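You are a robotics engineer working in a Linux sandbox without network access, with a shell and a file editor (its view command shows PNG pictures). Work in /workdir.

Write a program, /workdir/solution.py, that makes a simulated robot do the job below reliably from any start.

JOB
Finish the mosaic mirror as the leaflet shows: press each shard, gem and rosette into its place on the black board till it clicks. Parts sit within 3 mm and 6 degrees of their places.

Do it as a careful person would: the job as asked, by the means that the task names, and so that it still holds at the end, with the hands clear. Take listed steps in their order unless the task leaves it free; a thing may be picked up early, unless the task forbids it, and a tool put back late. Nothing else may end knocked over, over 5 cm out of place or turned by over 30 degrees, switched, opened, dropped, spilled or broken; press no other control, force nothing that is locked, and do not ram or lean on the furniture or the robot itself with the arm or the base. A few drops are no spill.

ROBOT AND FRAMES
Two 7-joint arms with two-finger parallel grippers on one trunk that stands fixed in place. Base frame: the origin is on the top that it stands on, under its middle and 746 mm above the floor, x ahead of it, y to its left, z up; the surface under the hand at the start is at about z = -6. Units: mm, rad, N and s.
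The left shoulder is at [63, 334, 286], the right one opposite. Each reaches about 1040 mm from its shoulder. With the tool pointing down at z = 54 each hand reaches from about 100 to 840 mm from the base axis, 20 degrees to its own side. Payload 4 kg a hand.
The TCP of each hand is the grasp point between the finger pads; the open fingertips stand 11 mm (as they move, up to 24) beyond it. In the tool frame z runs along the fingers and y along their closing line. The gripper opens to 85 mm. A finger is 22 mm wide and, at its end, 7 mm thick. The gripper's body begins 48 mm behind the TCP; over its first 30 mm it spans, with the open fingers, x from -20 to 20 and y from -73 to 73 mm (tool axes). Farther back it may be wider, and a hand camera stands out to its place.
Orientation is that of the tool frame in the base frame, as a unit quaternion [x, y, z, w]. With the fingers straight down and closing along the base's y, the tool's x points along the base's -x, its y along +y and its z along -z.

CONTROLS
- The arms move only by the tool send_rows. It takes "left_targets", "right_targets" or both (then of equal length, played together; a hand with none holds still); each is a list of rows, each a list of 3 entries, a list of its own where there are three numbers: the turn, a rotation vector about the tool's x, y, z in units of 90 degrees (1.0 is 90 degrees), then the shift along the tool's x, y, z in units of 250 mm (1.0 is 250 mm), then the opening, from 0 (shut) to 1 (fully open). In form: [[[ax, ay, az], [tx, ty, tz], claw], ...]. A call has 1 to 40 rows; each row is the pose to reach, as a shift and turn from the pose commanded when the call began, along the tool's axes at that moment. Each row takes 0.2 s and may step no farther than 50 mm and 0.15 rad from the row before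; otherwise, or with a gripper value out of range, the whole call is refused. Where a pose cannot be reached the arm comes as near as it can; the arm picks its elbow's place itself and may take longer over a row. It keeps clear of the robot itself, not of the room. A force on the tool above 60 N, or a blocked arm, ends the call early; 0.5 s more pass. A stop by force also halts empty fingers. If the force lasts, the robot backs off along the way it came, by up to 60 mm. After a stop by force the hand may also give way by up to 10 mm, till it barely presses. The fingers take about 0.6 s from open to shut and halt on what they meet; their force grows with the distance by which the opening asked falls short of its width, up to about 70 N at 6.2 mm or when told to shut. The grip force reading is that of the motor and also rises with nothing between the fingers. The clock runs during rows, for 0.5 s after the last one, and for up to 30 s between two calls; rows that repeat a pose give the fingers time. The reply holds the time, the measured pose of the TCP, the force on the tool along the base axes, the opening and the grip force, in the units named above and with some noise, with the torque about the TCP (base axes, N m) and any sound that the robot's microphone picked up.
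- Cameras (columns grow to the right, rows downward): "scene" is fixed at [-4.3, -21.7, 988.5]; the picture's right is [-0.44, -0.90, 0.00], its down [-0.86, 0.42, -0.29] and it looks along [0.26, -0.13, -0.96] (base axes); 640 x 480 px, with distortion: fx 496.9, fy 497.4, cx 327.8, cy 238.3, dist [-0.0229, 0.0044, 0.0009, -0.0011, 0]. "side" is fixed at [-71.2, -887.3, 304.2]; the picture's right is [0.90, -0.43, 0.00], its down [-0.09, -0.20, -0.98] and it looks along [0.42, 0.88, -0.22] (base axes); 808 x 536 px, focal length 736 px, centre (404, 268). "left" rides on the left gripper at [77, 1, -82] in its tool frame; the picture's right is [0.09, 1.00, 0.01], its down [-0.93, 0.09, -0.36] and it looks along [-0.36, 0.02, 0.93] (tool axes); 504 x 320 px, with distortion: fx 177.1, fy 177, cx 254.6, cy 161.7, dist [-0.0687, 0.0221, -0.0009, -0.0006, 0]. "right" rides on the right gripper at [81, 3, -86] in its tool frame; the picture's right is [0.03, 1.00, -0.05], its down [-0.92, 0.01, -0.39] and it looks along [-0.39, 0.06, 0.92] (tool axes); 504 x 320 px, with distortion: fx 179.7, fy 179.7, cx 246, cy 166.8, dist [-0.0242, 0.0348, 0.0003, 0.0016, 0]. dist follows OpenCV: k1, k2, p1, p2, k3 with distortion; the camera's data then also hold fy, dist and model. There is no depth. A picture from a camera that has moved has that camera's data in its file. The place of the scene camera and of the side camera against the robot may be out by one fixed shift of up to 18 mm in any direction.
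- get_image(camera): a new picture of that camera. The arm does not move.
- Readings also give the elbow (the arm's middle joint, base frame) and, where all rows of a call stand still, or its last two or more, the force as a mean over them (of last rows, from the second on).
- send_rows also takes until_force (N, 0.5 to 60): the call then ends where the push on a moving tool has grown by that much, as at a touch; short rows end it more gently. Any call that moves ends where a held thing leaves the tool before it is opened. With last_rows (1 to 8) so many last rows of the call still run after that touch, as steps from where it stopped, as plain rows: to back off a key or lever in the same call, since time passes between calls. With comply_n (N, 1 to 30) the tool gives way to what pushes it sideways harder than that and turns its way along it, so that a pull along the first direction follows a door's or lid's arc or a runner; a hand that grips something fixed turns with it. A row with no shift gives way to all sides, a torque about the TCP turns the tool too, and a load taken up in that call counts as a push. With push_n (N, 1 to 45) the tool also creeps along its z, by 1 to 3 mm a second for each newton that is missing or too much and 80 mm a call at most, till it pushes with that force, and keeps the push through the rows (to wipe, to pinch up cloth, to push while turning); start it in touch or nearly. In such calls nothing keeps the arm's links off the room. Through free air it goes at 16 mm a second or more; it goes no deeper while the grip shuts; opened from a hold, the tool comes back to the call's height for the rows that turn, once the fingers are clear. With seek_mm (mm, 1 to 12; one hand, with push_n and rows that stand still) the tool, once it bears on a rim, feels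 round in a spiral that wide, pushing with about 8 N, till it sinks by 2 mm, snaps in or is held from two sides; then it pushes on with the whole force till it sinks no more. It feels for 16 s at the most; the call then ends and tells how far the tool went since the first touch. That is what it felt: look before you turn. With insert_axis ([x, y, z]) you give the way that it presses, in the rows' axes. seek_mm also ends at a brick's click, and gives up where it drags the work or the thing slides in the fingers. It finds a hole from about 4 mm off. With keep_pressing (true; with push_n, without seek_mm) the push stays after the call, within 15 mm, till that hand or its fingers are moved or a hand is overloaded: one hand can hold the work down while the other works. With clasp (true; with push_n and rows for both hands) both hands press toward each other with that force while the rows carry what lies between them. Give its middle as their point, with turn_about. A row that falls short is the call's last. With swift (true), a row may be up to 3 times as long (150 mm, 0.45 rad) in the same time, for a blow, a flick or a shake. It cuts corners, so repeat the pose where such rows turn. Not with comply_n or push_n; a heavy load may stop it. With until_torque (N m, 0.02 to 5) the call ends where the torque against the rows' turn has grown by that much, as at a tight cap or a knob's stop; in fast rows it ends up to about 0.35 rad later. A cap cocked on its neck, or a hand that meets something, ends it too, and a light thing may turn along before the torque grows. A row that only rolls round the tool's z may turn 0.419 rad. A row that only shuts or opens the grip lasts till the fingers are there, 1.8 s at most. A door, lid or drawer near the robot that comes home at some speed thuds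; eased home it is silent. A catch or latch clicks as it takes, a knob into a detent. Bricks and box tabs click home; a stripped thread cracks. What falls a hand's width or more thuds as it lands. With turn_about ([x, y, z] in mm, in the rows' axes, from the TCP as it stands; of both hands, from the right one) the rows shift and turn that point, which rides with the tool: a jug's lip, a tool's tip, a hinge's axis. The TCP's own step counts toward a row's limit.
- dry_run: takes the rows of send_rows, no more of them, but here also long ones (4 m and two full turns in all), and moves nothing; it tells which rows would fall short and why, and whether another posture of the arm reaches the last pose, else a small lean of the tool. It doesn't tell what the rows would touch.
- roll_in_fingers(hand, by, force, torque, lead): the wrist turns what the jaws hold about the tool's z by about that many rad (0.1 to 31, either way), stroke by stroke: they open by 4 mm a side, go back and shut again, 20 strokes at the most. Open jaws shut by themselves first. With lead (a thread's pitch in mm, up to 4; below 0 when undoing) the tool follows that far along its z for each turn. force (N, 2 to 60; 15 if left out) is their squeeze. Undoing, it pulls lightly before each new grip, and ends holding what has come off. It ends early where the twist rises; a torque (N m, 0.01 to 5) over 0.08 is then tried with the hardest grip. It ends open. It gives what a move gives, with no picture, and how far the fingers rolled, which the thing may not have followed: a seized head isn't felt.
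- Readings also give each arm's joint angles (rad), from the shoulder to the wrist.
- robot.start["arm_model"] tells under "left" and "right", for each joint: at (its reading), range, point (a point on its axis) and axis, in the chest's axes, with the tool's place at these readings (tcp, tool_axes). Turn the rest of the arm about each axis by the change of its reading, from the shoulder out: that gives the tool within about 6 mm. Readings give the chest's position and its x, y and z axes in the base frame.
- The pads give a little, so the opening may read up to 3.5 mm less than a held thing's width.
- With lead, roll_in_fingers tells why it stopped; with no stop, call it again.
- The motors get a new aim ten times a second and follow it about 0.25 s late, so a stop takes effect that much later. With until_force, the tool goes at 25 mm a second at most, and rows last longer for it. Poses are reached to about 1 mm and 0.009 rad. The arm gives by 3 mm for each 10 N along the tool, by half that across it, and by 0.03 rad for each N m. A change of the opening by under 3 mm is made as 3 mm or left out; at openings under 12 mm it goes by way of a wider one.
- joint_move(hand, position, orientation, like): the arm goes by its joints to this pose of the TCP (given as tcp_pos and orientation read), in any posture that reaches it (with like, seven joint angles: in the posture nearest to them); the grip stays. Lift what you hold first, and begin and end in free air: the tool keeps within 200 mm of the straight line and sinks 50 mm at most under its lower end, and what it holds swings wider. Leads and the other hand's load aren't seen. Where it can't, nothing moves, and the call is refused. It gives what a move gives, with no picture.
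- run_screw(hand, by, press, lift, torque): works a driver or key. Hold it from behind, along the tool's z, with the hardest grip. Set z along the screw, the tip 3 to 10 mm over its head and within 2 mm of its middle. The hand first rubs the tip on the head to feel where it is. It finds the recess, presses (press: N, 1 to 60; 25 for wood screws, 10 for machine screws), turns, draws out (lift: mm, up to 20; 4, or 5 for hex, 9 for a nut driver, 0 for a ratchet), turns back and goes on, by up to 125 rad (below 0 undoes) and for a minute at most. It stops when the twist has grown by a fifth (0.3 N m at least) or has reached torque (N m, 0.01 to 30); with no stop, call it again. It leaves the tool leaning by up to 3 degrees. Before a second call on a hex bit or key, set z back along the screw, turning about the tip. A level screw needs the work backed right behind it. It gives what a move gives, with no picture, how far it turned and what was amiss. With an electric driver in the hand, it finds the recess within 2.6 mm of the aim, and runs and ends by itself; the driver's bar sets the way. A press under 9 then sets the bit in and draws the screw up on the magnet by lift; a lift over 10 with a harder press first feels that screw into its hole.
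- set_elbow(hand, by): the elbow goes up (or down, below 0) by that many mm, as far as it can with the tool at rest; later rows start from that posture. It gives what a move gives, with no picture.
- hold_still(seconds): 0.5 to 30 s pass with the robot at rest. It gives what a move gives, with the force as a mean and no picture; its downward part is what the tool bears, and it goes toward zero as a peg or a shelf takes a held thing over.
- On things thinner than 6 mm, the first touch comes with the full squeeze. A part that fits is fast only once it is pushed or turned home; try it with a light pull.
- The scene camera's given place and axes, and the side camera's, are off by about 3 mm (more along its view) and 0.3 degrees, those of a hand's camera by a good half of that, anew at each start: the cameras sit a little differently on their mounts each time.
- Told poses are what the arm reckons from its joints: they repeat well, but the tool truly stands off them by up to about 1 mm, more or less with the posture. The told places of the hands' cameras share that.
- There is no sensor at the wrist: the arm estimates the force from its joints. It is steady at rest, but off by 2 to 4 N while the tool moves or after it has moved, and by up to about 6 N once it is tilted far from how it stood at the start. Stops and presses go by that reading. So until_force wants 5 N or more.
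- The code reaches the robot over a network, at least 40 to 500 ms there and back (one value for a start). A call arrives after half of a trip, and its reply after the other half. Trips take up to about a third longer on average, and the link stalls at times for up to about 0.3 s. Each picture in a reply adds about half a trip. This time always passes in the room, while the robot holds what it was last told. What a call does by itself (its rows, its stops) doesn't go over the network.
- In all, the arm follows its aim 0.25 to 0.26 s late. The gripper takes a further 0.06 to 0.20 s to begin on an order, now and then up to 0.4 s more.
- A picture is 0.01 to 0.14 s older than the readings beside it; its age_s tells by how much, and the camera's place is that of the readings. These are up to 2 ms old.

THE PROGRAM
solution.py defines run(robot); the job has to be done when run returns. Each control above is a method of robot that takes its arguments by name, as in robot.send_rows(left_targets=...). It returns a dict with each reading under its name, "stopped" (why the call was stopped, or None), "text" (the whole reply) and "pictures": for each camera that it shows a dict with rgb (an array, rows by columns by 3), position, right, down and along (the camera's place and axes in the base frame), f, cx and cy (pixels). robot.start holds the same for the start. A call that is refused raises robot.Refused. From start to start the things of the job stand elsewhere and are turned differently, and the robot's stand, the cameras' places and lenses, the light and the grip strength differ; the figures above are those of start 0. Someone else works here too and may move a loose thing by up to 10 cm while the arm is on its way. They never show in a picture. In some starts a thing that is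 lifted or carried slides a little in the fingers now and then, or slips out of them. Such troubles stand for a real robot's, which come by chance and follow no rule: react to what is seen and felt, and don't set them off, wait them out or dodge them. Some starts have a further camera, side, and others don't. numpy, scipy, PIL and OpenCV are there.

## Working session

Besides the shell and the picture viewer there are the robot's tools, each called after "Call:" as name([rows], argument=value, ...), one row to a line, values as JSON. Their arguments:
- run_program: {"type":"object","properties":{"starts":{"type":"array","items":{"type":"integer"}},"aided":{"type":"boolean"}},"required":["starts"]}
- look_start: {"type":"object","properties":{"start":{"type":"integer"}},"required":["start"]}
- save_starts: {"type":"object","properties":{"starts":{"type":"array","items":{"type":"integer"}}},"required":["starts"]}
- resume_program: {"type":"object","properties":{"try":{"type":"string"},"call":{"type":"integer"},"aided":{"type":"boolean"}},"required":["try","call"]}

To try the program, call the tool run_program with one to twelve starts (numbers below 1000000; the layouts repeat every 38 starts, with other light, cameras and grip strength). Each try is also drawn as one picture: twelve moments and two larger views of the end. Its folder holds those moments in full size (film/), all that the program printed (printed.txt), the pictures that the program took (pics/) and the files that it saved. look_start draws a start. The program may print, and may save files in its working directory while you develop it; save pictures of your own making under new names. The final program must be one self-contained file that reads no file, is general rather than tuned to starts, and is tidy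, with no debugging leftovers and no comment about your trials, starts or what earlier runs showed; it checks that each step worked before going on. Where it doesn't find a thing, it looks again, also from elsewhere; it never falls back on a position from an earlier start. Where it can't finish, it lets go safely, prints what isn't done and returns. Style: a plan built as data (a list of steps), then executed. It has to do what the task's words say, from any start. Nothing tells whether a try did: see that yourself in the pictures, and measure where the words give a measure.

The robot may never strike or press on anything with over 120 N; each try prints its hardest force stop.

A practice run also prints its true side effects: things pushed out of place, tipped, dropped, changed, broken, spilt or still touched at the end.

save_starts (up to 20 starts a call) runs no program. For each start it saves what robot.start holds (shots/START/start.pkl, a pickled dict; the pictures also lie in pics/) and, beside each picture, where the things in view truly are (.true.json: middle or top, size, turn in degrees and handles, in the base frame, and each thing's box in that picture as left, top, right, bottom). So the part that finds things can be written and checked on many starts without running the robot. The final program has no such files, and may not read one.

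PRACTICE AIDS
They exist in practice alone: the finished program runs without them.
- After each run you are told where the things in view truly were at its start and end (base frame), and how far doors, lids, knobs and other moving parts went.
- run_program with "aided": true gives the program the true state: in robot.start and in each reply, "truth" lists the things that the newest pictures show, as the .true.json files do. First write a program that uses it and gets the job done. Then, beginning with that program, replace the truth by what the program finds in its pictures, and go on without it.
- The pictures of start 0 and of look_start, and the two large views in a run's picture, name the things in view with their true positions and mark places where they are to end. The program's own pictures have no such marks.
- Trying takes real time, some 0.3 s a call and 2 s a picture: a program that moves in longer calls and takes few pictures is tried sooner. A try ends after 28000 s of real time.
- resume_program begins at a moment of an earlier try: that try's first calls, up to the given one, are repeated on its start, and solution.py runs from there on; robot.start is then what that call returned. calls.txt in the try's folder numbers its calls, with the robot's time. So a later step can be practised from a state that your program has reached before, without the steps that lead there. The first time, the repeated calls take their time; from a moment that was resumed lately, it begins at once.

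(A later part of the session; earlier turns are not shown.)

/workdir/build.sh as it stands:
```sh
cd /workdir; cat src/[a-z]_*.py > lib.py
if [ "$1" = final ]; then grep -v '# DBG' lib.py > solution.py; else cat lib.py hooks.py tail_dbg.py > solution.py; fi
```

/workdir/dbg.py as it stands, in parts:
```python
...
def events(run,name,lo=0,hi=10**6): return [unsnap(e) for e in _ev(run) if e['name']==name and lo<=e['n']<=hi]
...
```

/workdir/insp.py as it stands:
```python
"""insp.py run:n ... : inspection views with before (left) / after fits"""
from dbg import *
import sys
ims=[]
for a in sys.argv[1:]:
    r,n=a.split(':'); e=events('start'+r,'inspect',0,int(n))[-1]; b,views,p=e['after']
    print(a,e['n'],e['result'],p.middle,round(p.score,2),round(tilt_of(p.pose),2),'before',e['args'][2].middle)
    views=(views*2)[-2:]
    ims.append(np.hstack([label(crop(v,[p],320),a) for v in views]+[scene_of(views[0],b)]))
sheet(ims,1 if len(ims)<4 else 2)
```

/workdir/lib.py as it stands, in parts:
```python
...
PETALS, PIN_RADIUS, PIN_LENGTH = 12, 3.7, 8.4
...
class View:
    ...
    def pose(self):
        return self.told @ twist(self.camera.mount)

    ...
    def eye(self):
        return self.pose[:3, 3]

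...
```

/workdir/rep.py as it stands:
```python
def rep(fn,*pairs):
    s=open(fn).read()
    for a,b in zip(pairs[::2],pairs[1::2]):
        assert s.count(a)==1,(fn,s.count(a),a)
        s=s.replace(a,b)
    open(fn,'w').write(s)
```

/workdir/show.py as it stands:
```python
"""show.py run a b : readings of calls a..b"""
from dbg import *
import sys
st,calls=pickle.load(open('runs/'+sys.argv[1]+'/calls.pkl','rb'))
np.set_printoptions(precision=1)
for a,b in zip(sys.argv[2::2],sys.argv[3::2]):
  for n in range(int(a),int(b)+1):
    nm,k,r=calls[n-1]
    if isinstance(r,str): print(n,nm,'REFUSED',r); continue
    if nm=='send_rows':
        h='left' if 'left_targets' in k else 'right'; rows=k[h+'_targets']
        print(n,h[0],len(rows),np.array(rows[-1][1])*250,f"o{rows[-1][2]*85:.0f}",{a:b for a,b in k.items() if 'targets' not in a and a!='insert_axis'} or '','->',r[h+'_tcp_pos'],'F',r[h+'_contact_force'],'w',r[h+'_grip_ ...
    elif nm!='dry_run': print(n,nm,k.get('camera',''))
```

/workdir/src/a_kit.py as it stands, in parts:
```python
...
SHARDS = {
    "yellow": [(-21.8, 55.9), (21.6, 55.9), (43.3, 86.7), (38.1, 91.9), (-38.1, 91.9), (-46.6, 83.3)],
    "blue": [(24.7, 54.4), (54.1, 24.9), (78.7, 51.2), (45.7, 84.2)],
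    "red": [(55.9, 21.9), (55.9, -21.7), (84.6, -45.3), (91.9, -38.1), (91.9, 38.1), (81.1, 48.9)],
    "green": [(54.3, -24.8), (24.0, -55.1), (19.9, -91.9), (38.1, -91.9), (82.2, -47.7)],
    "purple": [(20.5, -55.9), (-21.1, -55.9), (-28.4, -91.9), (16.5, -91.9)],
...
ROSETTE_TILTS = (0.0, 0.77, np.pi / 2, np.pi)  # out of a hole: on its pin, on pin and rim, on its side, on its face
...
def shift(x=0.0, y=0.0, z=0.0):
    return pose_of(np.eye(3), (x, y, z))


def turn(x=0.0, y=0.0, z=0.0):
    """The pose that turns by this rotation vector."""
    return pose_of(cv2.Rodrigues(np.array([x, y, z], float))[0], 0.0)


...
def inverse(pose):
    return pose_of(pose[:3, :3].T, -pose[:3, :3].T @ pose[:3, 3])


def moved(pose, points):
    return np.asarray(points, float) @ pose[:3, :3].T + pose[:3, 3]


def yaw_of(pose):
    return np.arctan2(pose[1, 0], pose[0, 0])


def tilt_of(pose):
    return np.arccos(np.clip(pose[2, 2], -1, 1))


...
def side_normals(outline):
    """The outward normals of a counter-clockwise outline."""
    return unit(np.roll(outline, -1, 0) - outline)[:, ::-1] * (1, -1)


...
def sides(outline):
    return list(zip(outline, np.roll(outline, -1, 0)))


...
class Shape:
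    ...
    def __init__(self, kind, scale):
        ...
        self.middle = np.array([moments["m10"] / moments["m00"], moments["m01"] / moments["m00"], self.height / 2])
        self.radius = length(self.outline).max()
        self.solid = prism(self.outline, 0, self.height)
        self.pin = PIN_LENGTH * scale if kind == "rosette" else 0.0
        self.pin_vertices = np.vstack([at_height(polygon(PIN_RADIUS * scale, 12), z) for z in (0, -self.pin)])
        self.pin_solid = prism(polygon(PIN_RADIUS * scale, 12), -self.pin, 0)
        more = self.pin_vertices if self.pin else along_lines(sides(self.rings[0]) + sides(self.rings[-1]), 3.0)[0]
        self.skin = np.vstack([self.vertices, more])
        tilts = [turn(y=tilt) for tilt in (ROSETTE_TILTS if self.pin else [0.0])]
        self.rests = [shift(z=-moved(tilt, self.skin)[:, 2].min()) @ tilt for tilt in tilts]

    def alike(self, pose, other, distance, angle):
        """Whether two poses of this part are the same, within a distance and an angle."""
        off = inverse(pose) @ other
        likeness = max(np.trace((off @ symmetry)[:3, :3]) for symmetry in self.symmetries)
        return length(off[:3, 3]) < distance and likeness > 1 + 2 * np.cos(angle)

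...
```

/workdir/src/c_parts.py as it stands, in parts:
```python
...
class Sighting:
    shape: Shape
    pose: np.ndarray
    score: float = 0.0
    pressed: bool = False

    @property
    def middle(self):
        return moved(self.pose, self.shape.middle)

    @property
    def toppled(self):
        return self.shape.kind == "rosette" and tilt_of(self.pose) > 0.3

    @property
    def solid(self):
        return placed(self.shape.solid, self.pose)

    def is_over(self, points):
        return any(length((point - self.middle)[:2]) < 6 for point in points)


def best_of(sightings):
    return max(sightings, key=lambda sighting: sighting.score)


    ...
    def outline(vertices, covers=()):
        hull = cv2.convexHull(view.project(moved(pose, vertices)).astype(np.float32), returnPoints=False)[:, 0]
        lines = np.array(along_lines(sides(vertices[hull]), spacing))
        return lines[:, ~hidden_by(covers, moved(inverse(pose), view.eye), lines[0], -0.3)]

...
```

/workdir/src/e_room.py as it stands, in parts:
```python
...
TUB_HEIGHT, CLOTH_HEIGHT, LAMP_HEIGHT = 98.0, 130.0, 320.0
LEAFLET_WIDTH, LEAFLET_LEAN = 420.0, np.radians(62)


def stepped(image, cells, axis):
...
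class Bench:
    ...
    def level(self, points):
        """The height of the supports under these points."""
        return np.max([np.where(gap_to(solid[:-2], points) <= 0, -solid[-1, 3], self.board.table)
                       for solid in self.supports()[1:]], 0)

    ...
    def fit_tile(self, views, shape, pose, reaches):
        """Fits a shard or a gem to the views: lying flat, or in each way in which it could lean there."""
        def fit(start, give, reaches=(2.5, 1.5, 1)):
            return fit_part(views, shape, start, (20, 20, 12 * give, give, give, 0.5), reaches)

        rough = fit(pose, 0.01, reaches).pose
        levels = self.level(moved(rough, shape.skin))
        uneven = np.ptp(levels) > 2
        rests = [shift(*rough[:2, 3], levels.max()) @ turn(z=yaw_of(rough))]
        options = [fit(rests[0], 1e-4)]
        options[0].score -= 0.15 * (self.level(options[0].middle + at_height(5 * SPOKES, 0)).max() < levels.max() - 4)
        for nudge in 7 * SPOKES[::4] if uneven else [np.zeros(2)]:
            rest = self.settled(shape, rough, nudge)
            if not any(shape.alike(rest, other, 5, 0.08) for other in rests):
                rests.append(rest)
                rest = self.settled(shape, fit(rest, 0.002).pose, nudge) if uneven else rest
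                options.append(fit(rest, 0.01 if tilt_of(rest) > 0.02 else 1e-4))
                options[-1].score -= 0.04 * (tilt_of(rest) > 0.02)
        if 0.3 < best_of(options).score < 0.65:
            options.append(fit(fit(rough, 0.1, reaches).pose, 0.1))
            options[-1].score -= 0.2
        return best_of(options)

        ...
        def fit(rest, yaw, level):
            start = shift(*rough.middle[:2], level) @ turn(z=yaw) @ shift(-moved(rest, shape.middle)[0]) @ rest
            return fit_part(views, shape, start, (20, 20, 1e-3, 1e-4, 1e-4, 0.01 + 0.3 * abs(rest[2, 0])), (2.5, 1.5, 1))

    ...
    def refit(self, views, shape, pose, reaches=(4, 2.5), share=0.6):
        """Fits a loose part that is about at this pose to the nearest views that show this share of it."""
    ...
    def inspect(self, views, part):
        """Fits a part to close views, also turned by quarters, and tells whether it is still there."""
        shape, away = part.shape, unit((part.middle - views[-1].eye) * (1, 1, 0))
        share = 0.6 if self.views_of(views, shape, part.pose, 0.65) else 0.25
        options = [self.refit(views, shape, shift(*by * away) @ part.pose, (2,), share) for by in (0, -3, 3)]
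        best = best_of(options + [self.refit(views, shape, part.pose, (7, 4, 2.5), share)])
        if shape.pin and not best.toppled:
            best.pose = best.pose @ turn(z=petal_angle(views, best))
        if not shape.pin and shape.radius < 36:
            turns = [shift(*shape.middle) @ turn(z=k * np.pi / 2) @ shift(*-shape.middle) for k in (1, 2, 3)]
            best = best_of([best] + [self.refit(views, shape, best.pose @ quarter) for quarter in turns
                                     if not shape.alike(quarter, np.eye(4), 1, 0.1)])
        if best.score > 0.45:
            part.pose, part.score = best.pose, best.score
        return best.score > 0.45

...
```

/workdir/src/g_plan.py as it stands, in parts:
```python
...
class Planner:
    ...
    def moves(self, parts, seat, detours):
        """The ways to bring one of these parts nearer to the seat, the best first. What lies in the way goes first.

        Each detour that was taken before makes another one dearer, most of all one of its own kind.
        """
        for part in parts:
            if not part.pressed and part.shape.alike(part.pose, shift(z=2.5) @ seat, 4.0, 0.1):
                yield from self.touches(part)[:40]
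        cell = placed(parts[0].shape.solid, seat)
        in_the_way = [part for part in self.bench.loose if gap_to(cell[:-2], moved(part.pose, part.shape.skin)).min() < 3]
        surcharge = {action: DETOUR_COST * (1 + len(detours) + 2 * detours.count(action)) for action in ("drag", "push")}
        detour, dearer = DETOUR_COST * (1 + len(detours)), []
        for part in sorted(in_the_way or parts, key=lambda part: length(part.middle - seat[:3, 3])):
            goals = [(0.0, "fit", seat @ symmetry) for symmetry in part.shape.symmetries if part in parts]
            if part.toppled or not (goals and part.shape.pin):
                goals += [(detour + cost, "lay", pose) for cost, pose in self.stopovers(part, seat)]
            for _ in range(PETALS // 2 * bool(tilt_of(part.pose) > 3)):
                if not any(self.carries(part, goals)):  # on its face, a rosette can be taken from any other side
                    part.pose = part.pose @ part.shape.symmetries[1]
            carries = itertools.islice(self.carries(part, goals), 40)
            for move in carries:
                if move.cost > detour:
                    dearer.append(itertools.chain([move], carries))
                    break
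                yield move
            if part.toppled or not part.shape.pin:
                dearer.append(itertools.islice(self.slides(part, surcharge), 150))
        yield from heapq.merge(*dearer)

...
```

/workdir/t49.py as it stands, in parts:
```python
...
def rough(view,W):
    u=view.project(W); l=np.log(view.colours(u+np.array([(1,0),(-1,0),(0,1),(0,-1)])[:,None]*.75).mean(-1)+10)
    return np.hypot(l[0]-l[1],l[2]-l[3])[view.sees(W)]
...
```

```bash
cd /workdir; python insp.py 701988:366; python show.py 025_start701988 305 335 | cut -c1-220; grep -n "" runs/025_start701988/log.txt | sed -n 30,70p | cut -c1-200
```

```text
701988:366 365 True [ 148.37 -228.02    3.06] 0.59 0.0 before [ 148.18 -228.47    3.06]
305 l 4 [ -0.1   0.8 -31. ] o0  -> [350.5, 276.7, 68.0] F [0.6, 0.2, -0.6] w 34.1 77.3  
307 l 18 [-130.4  214.     1.5] o0  -> [263.8, 41.7, 66.9] F [1.3, 0.4, -0.5] w 34.1 76.7  
308 get_image left
309 l 4 [ 0.8  0.1 22.8] o0  -> [263.7, 40.9, 44.1] F [1.1, -1.3, 1.7] w 34.1 76.9  
310 l 5 [ 0.2 -0.  16. ] o0 {'until_force': 6} -> [263.9, 39.9, 39.4] F [0.7, -1.1, 2.3] w 34.1 76.6 stopped in row 4 (left hand): the force on the tool changed by as much 
311 l 5 [ 0.   0.1 10. ] o0  -> [264.1, 40.2, 38.2] F [-1.7, 3.1, 25.2] w 34.1 76.4  snap
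312 l 3 [-0.3 -0.3 -8.8] o0  -> [264.0, 41.0, 38.1] F [-0.1, -2.3, 1.7] w 34.1 77.3  
313 l 1 [0. 0. 0.] o41  -> [264.0, 41.1, 38.0] F [0.9, -0.5, 1.3] w 41.6 0.2  
314 l 3 [ -0.    0.1 -35. ] o41  -> [264.3, 41.4, 72.9] F [0.2, 0.5, -0.5] w 41.6 0.1  
315 get_image left
318 l 12 [276.8  41.5 -14.7] o48  -> [254.8, -237.7, 88.9] F [0.3, -1.1, 0.3] w 48.4 0.0  
319 get_image left
321 l 7 [10.5 48.5 21.8] o48  -> [205.5, -235.8, 67.3] F [1.5, -1.0, 0.3] w 48.4 0.1  
322 get_image left
325 l 6 [0.1 0.5 0.2] o48  -> [204.3, -236.3, 66.3] F [1.8, -1.3, 1.2] w 48.4 0.0  
326 l 11 [-0.7 -0.6 41.2] o48 {'until_force': 9} -> [204.9, -234.8, 25.0] F [0.7, -0.4, 1.4] w 48.4 0.1  
327 l 1 [0. 0. 0.] o0  -> [205.0, -235.4, 26.1] F [-0.1, -0.5, 0.9] w 34.1 77.7  
328 l 4 [  0.5  -0.1 -41. ] o0  -> [205.1, -235.9, 66.9] F [1.0, -0.4, -1.3] w 0.0 58.7 stopped in row 4 (left hand): the held thing left the tool; the comman 
329 l 3 [ -0.2  -0.  -28.1] o0  -> [205.1, -236.4, 94.4] F [1.0, -0.4, -0.1] w 0.0 58.7  
331 l 14 [-308.5  -46.1  -93.9] o85  -> [333.4, 47.6, 190.3] F [0.1, -2.0, -0.2] w 85.3 0.1  
332 get_image left
334 l 14 [-250.  -160.8  -30.4] o85  -> [274.6, 338.7, 221.0] F [2.5, -1.5, -0.6] w 85.3 0.1  
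335 get_image left
30:[278] == green fit left [277.6 361.5  14.8] s0.79 tilt0.00 lean0.19 c2.2
31:[286] held 0.53 [ 0.2 -0.3  0.   0.   0.   0.1]
32:[288] heard snap [-0.1, -0.9, 0.7]
33:[288] contact [-0.5  0.4  0.6] True
34:[292] seated 0.7 [ 1.  -0.1  0.2] [333.6  46.5] -83.4
35:[300] == purple fit left [350.8 277.1  14.8] s0.84 tilt0.00 lean0.00 c0.7
36:[308] held 0.59 [ 0.  -0.2  1.6 -0.  -0.   0. ]
37:[310] contact [-0.9 -0.1  3.3] False
38:[311] heard snap [-1.7, 3.1, 25.2]
39:[315] seated 0.87 [ 0.   0.1 -0. ] [334.4  46.9] -83.6
40:[323] == orange fit left [ 203.3 -235.3    3.1] s0.80 tilt0.00 lean0.00 c0.8
41:[328] press in the orange shard: the left arm did not get there: stopped in row 4 (left hand): the held thing left the tool; the commanded pose is now the measured one
42:[366] == orange fit left [ 148.4 -228.     3.1] s0.59 tilt0.00 lean0.00 c3.0
43:[374] held 0.36 [-0.  -0.2 -2.9 -0.  -0.   0. ]
44:[376] contact [-0.2  0.6  9.2] False
45:[379] held 0.41 [-0.1  0.2 -0.  -0.  -0.  -0. ]
46:[381] contact [-0.2 -0.1  9.7] False
47:[384] held 0.41 [-0.   0.1  0.  -0.  -0.   0. ]
48:[386] contact [0.4 0.9 8.8] False
49:[396] == orange press left [279.5  96.1  19.6] s0.60 tilt0.00 lean0.00 c0.0
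50:[416] == orange fit right [279.2  95.3  19.6] s0.65 tilt0.00 lean0.00 c0.7
51:[424] held 0.37 [-0.2  0.5  0.  -0.   0.  -0. ]
52:[426] contact [ 1.5  1.8 12.3] False
53:[429] held 0.42 [-0.1  0.1  0.  -0.   0.  -0. ]
54:[431] contact [ 1.7  0.1 12.4] False
55:[434] held 0.4 [-0.1  0.2  0.  -0.   0.  -0. ]
56:[436] contact [ 1.7  1.4 12.4] False
57:[448] == orange press left [277.5  90.9  19.6] s0.59 tilt0.00 lean0.00 c0.0
58:[467] == orange fit right [278.2  92.2  19.6] s0.63 tilt0.00 lean0.00 c0.7
59:[475] held 0.42 [ 0.   0.2  0.  -0.   0.  -0.1]
60:[477] contact [0.2 0.8 9.5] False
61:[480] held 0.41 [ 0.1  0.2 -0.   0.   0.   0. ]
62:[482] contact [ 0.5 -0.1  5.7] False
63:[497] == orange press right [279.6  90.3  19.6] s0.64 tilt0.00 lean0.00 c0.0
64:[516] == orange fit right [279.5  94.1  19.6] s0.63 tilt0.00 lean0.00 c0.7
65:[524] held 0.4 [-0.1  0.3  0.   0.   0.  -0. ]
66:[526] contact [ 1.2  0.6 12.7] False
67:[529] held 0.4 [-0.   0.3  0.  -0.   0.  -0. ]
68:[531] contact [ 1.3  1.1 12.6] False
69:[534] held 0.4 [-0.1  0.3  0.  -0.   0.  -0. ]
70:[536] contact [ 0.6  2.  12. ] False
```

View /workdir/v/o.png

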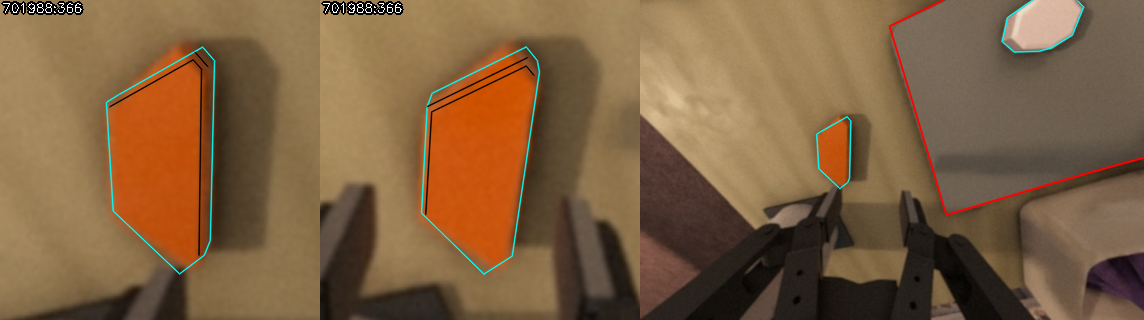

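```bash
cd /workdir; cat t41.py; python t41.py | cut -c1-200
```

```text
from dbg import *
import re,sys,os
tot=0
for d in sorted(glob.glob('runs/01[2-9]*')+glob.glob('runs/02*')):
    if not os.path.exists(d+'/log.txt'): continue
    LL=open(d+'/log.txt').readlines()
    picks=[l for l in LL if '==' in l and (' fit ' in l or ' lay ' in l)]
    held=[np.array(re.findall(r'-?\d+\.\d*',l.split('[',2)[2]),float) for l in LL if '] held' in l]
    slid=sum(length(h[:3])>3 for h in held)
    L=[l for l in LL if 'left the tool' in l or 'slipped out' in l]
    run=d.split('/')[1]
    print(run,'picks',len(picks),'slid',slid,'out',len(L))
    if not L: continue
    st,calls=pickle.load(open(d+'/calls.pkl','rb'))
    for l in L:
        n=int(l[1:l.index(']')]); pk=[p for p in picks if int(p[1:p.index(']')])<=n][-1]; kind,h=pk.split()[2],pk.split()[4]
        g=max(i for i in range(n) if calls[i][0]=='send_rows' and len(calls[i][1].get(h+'_targets',[]))==1)
        prev=max(i for i in range(n-1) if calls[i][0]=='send_rows')
        r=calls[n-1][2]
        try:
            e=events(run,'locate',n)[0]; ps=[p for p in e['after'][0].loose if p.shape.kind==kind]; old=[q.middle for q in e['args'][0].loose]
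            ps=[p for p in ps if min(length(p.middle-o) for o in old)>3] or ps
            where=[(p.middle.round(),round(tilt_of(p.pose),2)) for p in ps]
        except Exception as x: where=repr(x)
        print('   ',n,kind,'pick',np.round(calls[g][2][h+'_tcp_pos']),'stop',np.round(r[h+'_tcp_pos']),'dt',round(r['t']-calls[g][2]['t'],1),'in call',round(r['t']-calls[prev][2]['t'],1),'F',calls[g][2][h+'_finger_force'],where)
012_start11 picks 15 slid 7 out 0
012_start3 picks 16 slid 2 out 0
013_start38 picks 14 slid 0 out 0
013_start43 picks 16 slid 1 out 1
    116 pink pick [360. 295.  34.] stop [359. 296.  62.] dt 1.3 in call 1.3 F 85.5 [(array([395., 326.,  11.]), np.float64(0.0))]
013_start45 picks 15 slid 1 out 0
013_start52 picks 15 slid 0 out 0
014_start0 picks 0 slid 0 out 0
014_start2 picks 0 slid 0 out 0
014_start7 picks 0 slid 0 out 0
015_start2 picks 13 slid 0 out 0
015_start7 picks 16 slid 1 out 0
015_start9 picks 13 slid 0 out 1
    356 rosette pick [386. 180.  38.] stop [274. 138.  67.] dt 3.9 in call 2.5 F 84.5 [(array([313., 159.,  18.]), np.float64(0.0))]
016_start2 picks 9 slid 0 out 0
016_start7 picks 12 slid 0 out 0
016_start9 picks 11 slid 1 out 0
017_start44 picks 14 slid 0 out 0
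017_start56 picks 4 slid 0 out 0
017_start57 picks 15 slid 0 out 0
017_start70 picks 15 slid 0 out 0
017_start71 picks 15 slid 1 out 1
    126 yellow pick [179. 117.  22.] stop [179. 117.  64.] dt 1.6 in call 1.6 F 90.6 [(array([183., 116.,   0.]), np.float64(0.0))]
017_start73 picks 15 slid 1 out 0
018_start41 picks 15 slid 1 out 0
018_start46 picks 14 slid 0 out 0
018_start48 picks 14 slid 1 out 0
018_start50 picks 14 slid 0 out 0
018_start56 picks 14 slid 0 out 0
018_start75 picks 16 slid 0 out 1
    170 blue pick [ 343. -207.   31.] stop [345. -67.  62.] dt 6.3 in call 4.9 F 78.2 [(array([347., -88.,  14.]), np.float64(0.0))]
019_start146995 picks 14 slid 0 out 0
019_start167484 picks 4 slid 0 out 0
019_start317803 picks 15 slid 0 out 1
    103 pink pick [ 284. -308.   32.] stop [381.  42.  63.] dt 6.2 in call 4.5 F 21.7 [(array([382.,  43.,  15.]), np.float64(0.0))]
019_start617095 picks 14 slid 3 out 0
019_start708929 picks 15 slid 0 out 2
    80 teal pick [ 242. -302.   40.] stop [356.  47.  70.] dt 5.6 in call 4.2 F 88.8 [(array([354., -32.,  24.]), np.float64(0.0))]
    128 teal pick [354. -30.  46.] stop [353.  99.  71.] dt 7.5 in call 2.8 F 88.9 [(array([347., 100.,  23.]), np.float64(0.0))]
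019_start78740 picks 14 slid 1 out 1
    105 pink pick [322. 306.  36.] stop [346.  30.  50.] dt 9.1 in call 2.6 F 20.6 [(array([346.,  32.,  21.]), np.float64(0.0))]
019_start947735 picks 15 slid 0 out 1
    307 green pick [ 279. -118.   53.] stop [ 279. -118.   53.] dt 0.0 in call 1.6 F 26.8 [(array([ 273., -129.,   22.]), np.float64(0.0))]
019_start951218 picks 14 slid 0 out 0
020_start167484 picks 14 slid 0 out 0
020_start261615 picks 14 slid 0 out 0
020_start472893 picks 14 slid 0 out 0
020_start559870 picks 14 slid 2 out 0
020_start588219 picks 14 slid 2 out 0
020_start811548 picks 14 slid 0 out 0
020_start94 picks 14 slid 0 out 0
020_start982284 picks 14 slid 0 out 0
021_start117064 picks 14 slid 0 out 0
021_start2846 picks 14 slid 0 out 0
021_start35480 picks 15 slid 2 out 2
    262 green pick [ 262. -368.   37.] stop [ 277. -331.   67.] dt 4.5 in call 2.8 F 70.1 [(array([ 273., -343.,   14.]), np.float64(0.0))]
    433 rosette pick [461.  83.  33.] stop [404.  13.  55.] dt 6.8 in call 2.2 F 70.2 [(array([404.,  13.,  14.]), np.float64(0.0))]
021_start485591 picks 14 slid 0 out 0
021_start539058 picks 0 slid 0 out 0
021_start607683 picks 15 slid 0 out 0
021_start756571 picks 15 slid 0 out 0
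021_start866664 picks 15 slid 1 out 1
    383 rosette pick [459. 307.  35.] stop [389. 198.  72.] dt 3.5 in call 2.1 F 33.0 [(array([424., 242.,  19.]), np.float64(0.77))]
021_start949384 picks 14 slid 0 out 0
021_start955465 picks 14 slid 0 out 0
022_start167484 picks 15 slid 0 out 0
022_start539058 picks 14 slid 2 out 0
023_start167484 picks 6 slid 0 out 0
023_start539058 picks 6 slid 1 out 0
024_start129691 picks 15 slid 0 out 0
024_start452266 picks 14 slid 0 out 0
024_start467408 picks 14 slid 0 out 0
024_start542287 picks 14 slid 0 out 0
024_start63605 picks 16 slid 2 out 1
    193 red pick [ 389. -260.   36.] stop [392. -24.  65.] dt 4.2 in call 3.1 F 75.7 [(array([404., -38.,  21.]), np.float64(0.0))]
024_start699314 picks 14 slid 0 out 0
024_start701988 picks 17 slid 2 out 4
    79 teal pick [ 300. -313.   37.] stop [ 353. -134.   67.] dt 4.0 in call 2.4 F 77.1 [(array([ 340., -198.,   15.]), np.float64(0.0))]
    321 orange pick [ 205. -236.   25.] stop [ 261. -125.   67.] dt 3.6 in call 2.1 F 76.7 [(array([ 217., -191.,    3.]), np.float64(0.0))]
    517 rosette pick [ 492. -285.   35.] stop [ 418. -171.   72.] dt 3.7 in call 2.2 F 77.4 [(array([ 482., -260.,   20.]), np.float64(0.77))]
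    567 rosette pick [ 471. -256.   36.] stop [278. -82.  51.] dt 6.7 in call 2.0 F 78.3 []
024_start732916 picks 14 slid 0 out 0
024_start773609 picks 14 slid 1 out 1
    79 teal pick [ 207. -342.   32.] stop [303.  58.  62.] dt 5.7 in call 4.5 F 58.7 [(array([304.,  58.,  16.]), np.float64(0.0))]
024_start88463 picks 15 slid 1 out 0
025_start701988 picks 39 slid 25 out 3
    119 pink pick [ 391. -275.   37.] stop [367. 107.  66.] dt 5.1 in call 3.6 F 77.5 [(array([375.,  58.,  21.]), np.float64(0.0))]
    328 orange pick [ 205. -235.   26.] stop [ 205. -236.   67.] dt 1.6 in call 1.6 F 77.7 [(array([ 148., -228.,    3.]), np.float64(0.0))]
    2021 orange pick [236.  38.  51.] stop [248.  47.  48.] dt 22.4 in call 2.4 F 77.1 IndexError('list index out of range')
```

```bash
cd /workdir; cp -r src src_v6; cat rep.py; cat t33.py; grep -n "face_down\|on_edge" src/* | head
```

```text
def rep(fn,*pairs):
    s=open(fn).read()
    for a,b in zip(pairs[::2],pairs[1::2]):
        assert s.count(a)==1,(fn,s.count(a),a)
        s=s.replace(a,b)
    open(fn,'w').write(s)
import os; os.environ['OMP_NUM_THREADS']=os.environ['OPENBLAS_NUM_THREADS']='1'
from dbg import *; from tr import *
import sys,time,multiprocessing
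def one(a):
    s,seed,amp=a; rng=np.random.default_rng(seed*100+s)
    st=start(s); B=pickle.load(open('benches.pkl','rb'))[s]; t0=time.time(); B.__dict__.setdefault('sockets',[])
    class R: start=st
    arms=[Arm(R,h,[]) for h in('left','right')]
    def park(a): a.aim=a.from_stance([a.outward*.7,262,450,0,0,0]); a.joints=a.joints_along(np.array([-.7,-.12,0,1.51,0,1.75,0]),[a.aim])
    for a in arms: park(a)
    W=shift(*rng.uniform(-12,12,2))@turn(z=rng.uniform(-.03,.03))
    B.board.pose=W@B.board.pose; B.trays=[W@t for t in B.trays]; B.fixtures=[placed(f,W) for f in B.fixtures]
    for p in B.loose: p.pose=W@p.pose
    pl=Planner(B,arms); o=[]
    for k,i in [(k,0) for k in 'teal pink yellow blue red green purple orange gem'.split()]+[('gem',1)]+[('rosette',i) for i in range(4)]:
        sh=B.shapes[k]
        for p in [p for p in B.loose if p.shape is sh and not sh.pin and amp][:1]:
            for _ in range(30):
                P=shift(*p.pose[:2,3]+heading(rng.uniform(0,7))*rng.uniform(20,amp),0)@turn(z=yaw_of(p.pose)+rng.uniform(-.6,.6))
                lv=B.level(moved(P,sh.skin)); P[2,3]=lv.max()
                if np.ptp(lv)<1 and gap_to_any(pl.obstacles(p)[1:],moved(P,sh.skin)+(0,0,3)).min()>2 and P[0,3]>40 and gap_to(B.board.solids()[0][:-2],moved(P,sh.skin)).min()>0: p.pose=P; break
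        det=[]
        for att in range(6):
            parts=[p for p in B.loose if p.shape is sh]
            if not parts: break
            m=None; t1=time.time()
            for n,mv in enumerate(pl.moves(parts,B.board.pose@sh.seats[i],det)):
                L=pl.legs(mv)
                if L:
                    L=L[0]+L[1]+between(mv.place,pl.hover(mv.place,mv.load)); q=mv.arm.joints_along(mv.arm.joints,L)
                    if q is not None: m=mv; break
            if m is None or att==5:
                o.append(f'!!{"NONE" if m is None else "LOOP"} {k} {parts[0].middle.round()}'); pickle.dump((B,k,i),open(f'v/none_{s}_{seed}_{k}.pkl','wb')); B.loose.remove(parts[0]); break
            for a in arms:
                if a is not m.arm: park(a)
            m.arm.aim,m.arm.joints=L[-1],q
            lean=np.arccos(-m.grip[2,2])
            if m.action!='fit' or lean>.6 or n>10: o.append(f'{k[:3]}:{m.action}/{m.arm.side[0]} l{lean:.1f}'+('S' if abs(m.pick[2,1])>.2 and m.action=='drag' else '')+(f' n{n}' if n else '')+f' c{m.cost:.0f}')
            if m.action=='fit': B.loose.remove(m.part); B.board.seated.append((sh,sh.seats[i])); break
            det.append(m.action); m.part.pose=B.settled(m.part.shape,m.goal,np.zeros(2))
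    return f'{s} {time.time()-t0:.0f}s '+'; '.join(o)
if __name__=='__main__':
    seed,amp=int(sys.argv[1]),int(sys.argv[2])
    with multiprocessing.Pool(os.cpu_count() if os.cpu_count()<5 else 4) as P:
        for r in P.imap(one,[(s,seed,amp) for s in (map(int,sys.argv[3:]) if sys.argv[3:] else range(38))]): print(r,flush=True)
```

```bash
cd /workdir; cat > ed1.py <<'EOF'
from rep import rep
rep('src/a_kit.py',
'''        tilts = [turn(y=tilt) for tilt in (ROSETTE_TILTS if self.pin else [0.0])]
        self.rests = [shift(z=-moved(tilt, self.skin)[:, 2].min()) @ tilt for tilt in tilts]
''','''        tilts = [turn(y=tilt) for tilt in (ROSETTE_TILTS if self.pin else (0, np.pi))]
        for (a, b), (x, y) in zip(sides(self.outline - self.middle[:2]), side_normals(self.outline)):
            if not self.pin and a @ b < min(a @ a, b @ b):
                tilts.append(turn(y=np.pi / 2) @ turn(z=-np.arctan2(y, x)))
        self.rests = [self.resting(tilt) for tilt in tilts]  # for a tile: face up, face down, then on its edges

    def resting(self, pose):
        """This pose, raised or lowered till the part just touches the level z = 0."""
        return shift(z=-moved(pose, self.skin)[:, 2].min()) @ pose

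    def rest_near(self, pose):
        return max(self.rests, key=lambda rest: rest[2, :3] @ pose[2, :3])

    def lookalikes(self, flip):
        """Turns of a tile about its middle, with this flip, after which it may have much the same outline."""
        turns = [turn(x=flip) @ turn(z=k * np.pi / 2) for k in range(0, 4 // len(self.symmetries), 1 + (self.radius > 36))]
        return [shift(*self.middle) @ one @ shift(*-self.middle) for one in turns[not flip:]]
''')
rep('src/c_parts.py',
'''    @property
    def solid(self):
''','''    @property
    def face_down(self):
        return not self.shape.pin and tilt_of(self.pose) > 2.2

    @property
    def on_edge(self):
        return not self.shape.pin and 1.0 < tilt_of(self.pose) <= 2.2

    @property
    def solid(self):
''')
rep('src/e_room.py',
'''        """Fits a shard or a gem to the views: lying flat, or in each way in which it could lean there."""
''','''        """Fits a shard or a gem to the views: level on the side that is down, or in each way in which it could lean there."""
''',
'''        rough = fit(pose, 0.01, reaches).pose
        levels = self.level(moved(rough, shape.skin))
        uneven = np.ptp(levels) > 2
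        rests = [shift(*rough[:2, 3], levels.max()) @ turn(z=yaw_of(rough))]
''','''        rough, side = fit(pose, 0.01, reaches).pose, shape.rest_near(pose)
        levels, ground = self.level(moved(rough, shape.skin)), rough @ inverse(side)
        uneven = np.ptp(levels) > 2
        rests = [shift(*ground[:2, 3], levels.max()) @ turn(z=yaw_of(ground)) @ side]
''',
'''                options.append(fit(rest, 0.01 if tilt_of(rest) > 0.02 else 1e-4))
                options[-1].score -= 0.04 * (tilt_of(rest) > 0.02)
''','''                leaning = tilt_of(rest @ inverse(side)) > 0.02
                options.append(fit(rest, 0.01 if leaning else 1e-4))
                options[-1].score -= 0.04 * leaning
''',
'''        """Fits a part to close views, also turned by quarters, and tells whether it is still there."""
''','''        """Fits a part to close views, also turned round and over, and tells whether it is still there."""
''',
'''        if not shape.pin and shape.radius < 36:
            turns = [shift(*shape.middle) @ turn(z=k * np.pi / 2) @ shift(*-shape.middle) for k in (1, 2, 3)]
            best = best_of([best] + [self.refit(views, shape, best.pose @ quarter) for quarter in turns
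                                     if not shape.alike(quarter, np.eye(4), 1, 0.1)])
''','''        for flip, doubt in () if shape.pin or best.on_edge else ((0, 0.0), (np.pi, OTHER_FACE_DOUBT)):
            rivals = [self.refit(views, shape, best.pose @ other) for other in shape.lookalikes(flip)]
            best = best_of([best] + [rival for rival in rivals if rival.score > best.score + doubt])
''',
'''LEAFLET_WIDTH, LEAFLET_LEAN = 420.0, np.radians(62)
''','''LEAFLET_WIDTH, LEAFLET_LEAN = 420.0, np.radians(62)
OTHER_FACE_DOUBT = 0.08
''')
EOF
python ed1.py; sh build.sh
cat > t52.py <<'EOF'
import os; os.environ['OMP_NUM_THREADS']=os.environ['OPENBLAS_NUM_THREADS']='1'
from dbg import *
import multiprocessing,collections
def one(d):
    run=d.split('/')[1]; out=[]
    for e in events(run,'inspect'):
        if 'after' not in e or not e['result']: continue
        b,views,p=e['after']
        if p.shape.pin: continue
        own=b.refit(views,p.shape,p.pose)
        r=best_of([b.refit(views,p.shape,p.pose@o) for o in p.shape.lookalikes(np.pi)])
        out.append((run,e['n'],p.shape.kind,round(p.score,2),round(own.score,2),round(r.score-p.score,2)))
    return out
if __name__=='__main__':
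    D=sorted(glob.glob('runs/01[89]*/events.pkl')+glob.glob('runs/02*/events.pkl'))
    with multiprocessing.Pool(4) as P: R=sum(P.map(one,D),[])
    pickle.dump(R,open('v/flip.pkl','wb'))
    for k in [*SHARDS,'gem']:
        x=np.array([r[5] for r in R if r[2]==k and not (r[0].startswith('025') and r[1]>330)]); print(k,len(x),np.percentile(x,[0,10,50,90,100]))
    print([r for r in R if r[5]>0.03 and not (r[0].startswith('025') and r[1]>330)])
    print([r[3::2] for r in R if (r[0].startswith('025') and r[1]>330)])
EOF
nproc; time timeout 570 python t52.py | sed 's/np.float64//g'
```

```text
2
yellow 51 [-0.28 -0.23 -0.13 -0.05 -0.01]
blue 51 [-0.35 -0.28 -0.23 -0.18 -0.12]
red 70 [-0.32 -0.24 -0.15 -0.08 -0.01]
green 61 [-0.44 -0.4  -0.34 -0.29 -0.13]
purple 44 [-0.39 -0.37 -0.31 -0.26 -0.17]
orange 52 [-0.34 -0.28 -0.18 -0.1  -0.02]
teal 68 [-0.24 -0.22 -0.18 -0.1   0.  ]
pink 61 [-0.54 -0.44 -0.38 -0.29 -0.1 ]
gem 87 [-0.02 -0.01  0.    0.    0.  ]
[]
[((0.59), (0.21)), ((0.6), (-0.01)), ((0.65), (0.09)), ((0.59), (0.09)), ((0.63), (0.11)), ((0.64), (-0.02)), ((0.63), (-0.01)), ((0.61), (0.07)), ((0.68), (0.03)), ((0.67), (0.01)), ((0.73), (-0.02)), ((0.68), (0.0)), ((0.74), (-0.04)), ((0.65), (0.11)), ((0.67), (0.04)), ((0.61), (-0.01)), ((0.68), (0.03)), ((0.65), (-0.07)), ((0.68), (0.04)), ((0.69), (0.0)), ((0.66), (0.1)), ((0.69), (-0.01)), ((0.65), (-0.02)), ((0.65), (-0.05)), ((0.66), (0.02)), ((0.73), (-0.01)), ((0.69), (0.02)), ((0.72), (0.04)), ((0.71), (0.09)), ((0.66), (0.12)), ((0.64), (0.06)), ((0.64), (-0.02)), ((0.56), (-0.07)), ((0.48), (0.02)), ((0.55), (-0.06)), ((0.59), (0.16)), ((0.66), (-0.02)), ((0.78), (-0.0)), ((0.77), (0.03)), ((0.71), (0.03)), ((0.64), (-0.02)), ((0.59), (-0.07)), ((0.6), (0.08)), ((0.71), (0.11)), ((0.69), (0.08)), ((0.71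), (0.11)), ((0.68), (0.01)), ((0.7), (-0.04)), ((0.68), (0.03)), ((0.62), (0.05)), ((0.69), (0.1)), ((0.66), (0.05)), ((0.58), (-0.05)), ((0.53), (-0.05)), ((0.55), (-0.05)), ((0.5), (0.02)), ((0.52), (0.11))]
real	1m32.714s
user	2m41.784s
sys	0m4.436s
```

```bash
cd /workdir; python - <<'EOF'
from rep import rep
rep('src/g_plan.py','for _ in range(PETALS // 2 * bool(tilt_of(part.pose) > 3)):','for _ in range(PETALS // 2 * bool(part.toppled and tilt_of(part.pose) > 3)):')
EOF
sh build.sh; time timeout 570 python t53.py 1 down
```

```text
0 1s orange [ 214. -176.   29.] t3.14; tip/r l0.95 n1 c10; fit/r l0.00 c1
1 6s blue [363. -92.  22.] t3.05; push/l l0.00 n8 c10; tip/r l1.14 c11; fit/r l0.00 c1
2 0s red [333. 164.  26.] t2.91; tip/l l0.73 n1 c8; fit/l l0.00 c1
3 3s green [ 358. -430.   20.] t3.14; push/r l0.00 n2 c9; tip/r l0.95 c13; fit/l l0.00 n2 c2
4 0s orange [226. -60.  32.] t3.14; tip/r l0.95 c9; fit/l l0.00 n1 c1
5 1s yellow [272. 261.  11.] t3.14; tip/r l0.95 c9; fit/l l0.00 n1 c1
6 13s green [ 250. -501.   13.] t3.14; push/r l0.00 c10; push/r l0.25 c26; push/r l0.25 c40; drag/r l0.25 c49; push/r l0.42 c61; drag/r l0.25 c69; !!LOOP
7 1s pink [320. 260.  14.] t3.14; tip/r l1.14 c10; fit/r l0.00 c1
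8 25s teal [379. -48.  23.] t3.04; push/r l0.00 n6 c10; push/l l0.25 n6 c25; push/l l0.00 n6 c39; drag/l l0.00 n6 c48; push/l l0.25 n6 c60; drag/l l0.00 n6 c68; !!LOOP
9 0s green [296. -23.  22.] t2.93; tip/l l0.83 n4 c9; fit/r l0.19 c2
10 11s green [ 291. -257.   15.] t3.14; tip/r l1.14 n56 c12; fit/r l0.00 c2
11 0s red [284. 269.  14.] t3.14; tip/r l0.95 c10; fit/l l0.00 c1
12 0s pink [354. -63.  19.] t3.14; tip/r l0.95 c8; fit/l l0.00 c1
13 1s yellow [138.  -9.   5.] t3.14; tip/r l0.95 c10; fit/r l0.00 c2
14 7s pink [ 366. -220.   15.] t3.14; push/l l0.00 c9; push/l l0.00 n3 c24; tip/r l1.14 n8 c15; fit/r l0.19 c2
15 0s purple [ 336. -142.   35.] t3.14; tip/l l0.95 c9; fit/l l0.00 c1
16 16s yellow [ 386. -164.   16.] t3.10; push/r l0.00 c11; push/l l0.00 c26; push/r l0.25 c40; drag/l l0.00 c47; push/l l0.00 c59; drag/l l0.00 c67; !!LOOP
17 3s pink [ 346. -303.   16.] t3.14; push/r l0.00 c9; tip/r l0.95 n3 c15; fit/l l0.00 c1
18 20s blue [ 352. -137.   20.] t3.09; push/r l0.25 c10; push/r l0.25 c24; push/r l0.00 c39; drag/r l0.00 c47; push/r l0.00 c59; drag/r l0.00 c67; !!LOOP
19 1s red [ 261. -199.   24.] t3.11; tip/r l0.98 n2 c10; fit/l l0.00 c2
20 1s blue [495. 275.  17.] t3.14; tip/r l1.14 c12; fit/r l0.00 c1
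21 0s yellow [308.  99.  20.] t3.01; tip/l l0.91 c9; fit/r l0.00 c1
22 16s gem [412. 179.   9.] t3.14; push/r l0.00 c9; push/r l0.00 c24; push/r l0.00 c39; drag/l l0.00 c47; push/l l0.00 c59; drag/l l0.00 c67; !!LOOP
23 4s teal [ 302. -334.   20.] t3.14; push/l l0.25 n13 c10; tip/r l1.14 n3 c14; fit/l l0.00 c1
24 1s gem [318.  43.  21.] t3.02; tip/l l0.92 n2 c9; fit/r l0.00 c1
25 0s red [215.  21.  15.] t3.14; tip/l l0.95 c8; fit/r l0.00 c1
26 20s blue [460. 171.  14.] t3.14; push/r l0.00 c9; push/l l0.00 c24; push/r l0.00 c39; drag/l l0.00 c48; push/l l0.00 c59; drag/r l0.00 c67; !!LOOP
27 1s green [ 382. -361.   10.] t3.14; tip/l l1.14 n3 c11; fit/l l0.00 c1
28 1s orange [ 202. -144.   22.] t3.14; tip/l l0.95 c10; fit/r l0.00 c1
29 2s green [265. -82.  21.] t3.11; tip/l l0.98 n2 c9; fit/l l0.19 n8 c3
30 7s orange [ 174. -290.   14.] t2.88; push/l l0.42 n61 c12; tip/r l1.03 n10 c12; fit/r l0.00 c1
31 0s red [371. -35.  27.] t2.96; tip/r l0.79 n3 c8; fit/r l0.00 c1
32 0s gem [296. -69.  23.] t3.02; tip/r l0.87 n1 c8; fit/l l0.00 c1
33 1s green [286.  10.  17.] t3.02; tip/l l1.14 c12; fit/r l0.00 c1
34 1s orange [ 279. -235.   23.] t2.80; tip/r l0.83 n4 c9; fit/r l0.00 c1
35 19s red [252.  76.  13.] t3.14; tip/l l1.14 n53 c12; fit/r l0.00 c1
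36 16s gem [397. 175.  14.] t3.14; push/r l0.00 c9; push/l l0.00 c24; push/r l0.00 c39; drag/r l0.00 c47; push/r l0.00 c59; drag/r l0.00 c67; !!LOOP
37 15s red [187. 266.  11.] t3.14; push/r l0.25 c16; push/r l0.00 c30; push/r l0.00 c40; drag/r l0.00 c48; push/r l0.00 c60; drag/r l0.00 c68; !!LOOP
real	1m54.267s
user	3m27.585s
sys	0m5.109s
```

```bash
cd /workdir; python - <<'EOF'
from rep import rep
rep('src/g_plan.py','                if move.cost > detour:','                if move.cost > detour and not part.face_down:')
EOF
sh build.sh; time timeout 280 python t53.py 1 down | grep -v "; tip/. [^;]*; fit[^;]*$" ; timeout 280 python t53.py 2 down
```

```text
6 13s green [ 250. -501.   13.] t3.14; push/r l0.00 c10; push/r l0.25 c26; push/r l0.25 c40; drag/r l0.25 c49; push/r l0.42 c61; drag/r l0.25 c69; !!LOOP
8 25s teal [379. -48.  23.] t3.04; push/r l0.00 n6 c10; push/l l0.25 n6 c25; push/l l0.00 n6 c39; drag/l l0.00 n6 c48; push/l l0.25 n6 c60; drag/l l0.00 n6 c68; !!LOOP
16 16s yellow [ 386. -164.   16.] t3.10; push/r l0.00 c11; push/l l0.00 c26; push/r l0.25 c40; drag/l l0.00 c47; push/l l0.00 c59; drag/l l0.00 c67; !!LOOP
18 18s blue [ 352. -137.   20.] t3.09; push/r l0.25 c10; push/r l0.25 c24; push/r l0.00 c39; drag/r l0.00 c47; push/r l0.00 c59; drag/r l0.00 c67; !!LOOP
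22 17s gem [412. 179.   9.] t3.14; push/r l0.00 c9; push/r l0.00 c24; push/r l0.00 c39; drag/l l0.00 c47; push/l l0.00 c59; drag/l l0.00 c67; !!LOOP
26 20s blue [460. 171.  14.] t3.14; push/r l0.00 c9; push/l l0.00 c24; push/r l0.00 c39; drag/l l0.00 c48; push/l l0.00 c59; drag/r l0.00 c67; !!LOOP
36 15s gem [397. 175.  14.] t3.14; push/r l0.00 c9; push/l l0.00 c24; push/r l0.00 c39; drag/r l0.00 c47; push/r l0.00 c59; drag/r l0.00 c67; !!LOOP
37 15s red [187. 266.  11.] t3.14; push/r l0.25 c16; push/r l0.00 c30; push/r l0.00 c40; drag/r l0.00 c48; push/r l0.00 c60; drag/r l0.00 c68; !!LOOP
0 1s teal [ 221. -178.   19.] t3.10; tip/r l0.91 n1 c11; fit/l l0.00 c1
1 1s yellow [403.  78.  35.] t3.14; tip/l l0.95 n6 c9; fit/r l0.00 n2 c1
2 0s pink [353. -93.  18.] t3.06; tip/r l0.87 c8; fit/r l0.00 c1
3 1s blue [ 406. -213.   24.] t3.04; tip/r l0.85 n7 c10; fit/r l0.00 c1
4 0s orange [310.   6.  27.] t2.91; tip/r l0.80 c8; fit/r l0.00 c1
5 3s green [ 348. -278.   11.] t3.14; push/r l0.00 c10; tip/r l0.95 n1 c9; fit/r l0.00 c1
6 5s green [ 202. -510.   13.] t3.14; tip/r l1.14 n10 c11; fit/l l0.00 n1 c1
7 1s pink [364.  48.  11.] t2.82; tip/r l0.76 n6 c8; fit/l l0.00 c2
8 14s gem [327. 265.  19.] t3.14; push/r l0.00 c10; push/l l0.00 c25; push/l l0.00 c40; drag/l l0.00 c48; push/l l0.00 c60; drag/l l0.00 c67; !!LOOP
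9 2s orange [155. -85.  -1.] t3.14; tip/l l1.14 n26 c12; fit/r l0.00 c2
10 20s yellow [305.  53.  18.] t3.08; push/r l0.42 c11; push/r l0.00 c25; push/r l0.00 c40; drag/r l0.00 c48; push/r l0.00 c59; drag/l l0.00 c68; !!LOOP
11 2s pink [ 330. -199.   17.] t3.04; tip/r l0.89 n22 c10; fit/r l0.00 c1
12 1s teal [ 286. -249.   12.] t3.14; tip/r l1.14 n1 c18; fit/l l0.00 c1
13 6s pink [311.  76.  21.] t3.03; push/l l0.00 c9; push/l l0.00 n1 c24; tip/l l0.94 c9; fit/r l0.00 c1
14 21s teal [330.  35.  22.] t3.14; push/l l0.00 c9; push/l l0.00 c24; push/l l0.00 c39; drag/l l0.00 c48; push/l l0.00 c59; drag/l l0.00 c68; !!LOOP
15 2s gem [291. 154.  17.] t3.14; tip/r l1.14 c10; fit/l l0.19 n12 c2
16 19s gem [ 319. -138.   30.] t3.14; tip/l l0.95 n7 c9; drag/r l0.42 n108 c13; fit/l l0.00 c1
17 1s orange [ 244. -199.   18.] t3.14; tip/r l0.95 c11; fit/l l0.57 c10
18 1s green [ 296. -192.   18.] t3.11; tip/r l1.12 n12 c13; fit/l l0.00 c1
19 2s pink [399.  85.  19.] t3.14; tip/r l1.14 n4 c11; fit/r l0.00 n2 c2
20 29s orange [ 200. -153.   16.] t2.83; push/l l0.00 n60 c10; push/l l0.00 n60 c27; drag/l l0.00 c16; drag/l l0.00 c31; drag/l l0.00 c46; push/l l0.00 c54; !!LOOP
21 12s blue [419. 106.  18.] t3.09; push/l l0.00 c9; push/r l0.00 c25; push/l l0.00 c39; tip/l l0.95 n2 c9; fit/l l0.46 n12 c3
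22 1s red [326. -68.  15.] t3.14; tip/r l0.95 n2 c15; fit/r l0.00 c1
23 0s blue [362.  10.  37.] t3.14; tip/r l0.95 c9; fit/l l0.00 c1
24 0s gem [374. 113.  17.] t3.14; tip/r l0.95 c8; fit/r l0.00 c1
25 4s gem [242. -17.  19.] t3.02; push/r l0.00 c13; tip/l l0.51 c8; fit/l l0.76 c15
26 3s gem [364. 118.  14.] t3.14; push/l l0.00 c9; tip/l l0.95 n2 c10; fit/r l0.00 c1
27 46s red [253. 135.  10.] t3.14; push/r l0.00 n60 c9; push/r l0.00 n31 c24; push/r l0.00 c39; drag/r l0.00 c47; push/r l0.00 c59; drag/r l0.00 c67; !!LOOP
28 0s purple [385.  90.  21.] t3.10; tip/l l0.92 c9; fit/l l0.00 c1
29 1s green [292. -90.  22.] t3.14; tip/l l1.14 c11; fit/r l0.00 c1
30 2s green [ 316. -241.   22.] t2.98; tip/l l0.95 n20 c10; fit/r l0.00 c1
31 2s yellow [294.  48.  19.] t3.02; tip/l l0.91 n17 c10; fit/r l0.00 c1
32 3s purple [ 246. -151.   25.] t3.10; push/l l0.25 c10; tip/l l0.82 c9; fit/l l0.00 c1
33 1s teal [ 350. -143.   19.] t3.08; tip/r l0.92 c10; fit/r l0.00 c1
34 24s red [230.  43.  12.] t3.14; push/l l0.00 c9; push/l l0.00 c24; push/l l0.00 c39; drag/l l0.00 c48; push/l l0.00 c59; drag/l l0.00 c68; !!LOOP
35 16s purple [ 329. -316.   15.] t2.96; push/r l0.00 c10; push/l l0.25 c26; push/l l0.25 c41; drag/l l0.25 c49; push/l l0.25 c60; drag/r l0.00 c69; !!LOOP
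36 18s green [348. 230.  14.] t3.14; push/r l0.00 c9; push/l l0.00 c24; push/r l0.00 c39; drag/l l0.00 c47; push/r l0.00 c59; drag/l l0.00 c67; !!LOOP
37 55s orange [428. 245.  11.] t3.14; push/l l0.00 c9; push/l l0.00 c24; push/l l0.00 c40; drag/r l0.00 n60 c48; push/r l0.00 c60; drag/r l0.00 n60 c68; !!LOOP
real	1m53.224s
user	3m24.614s
sys	0m5.170s
```

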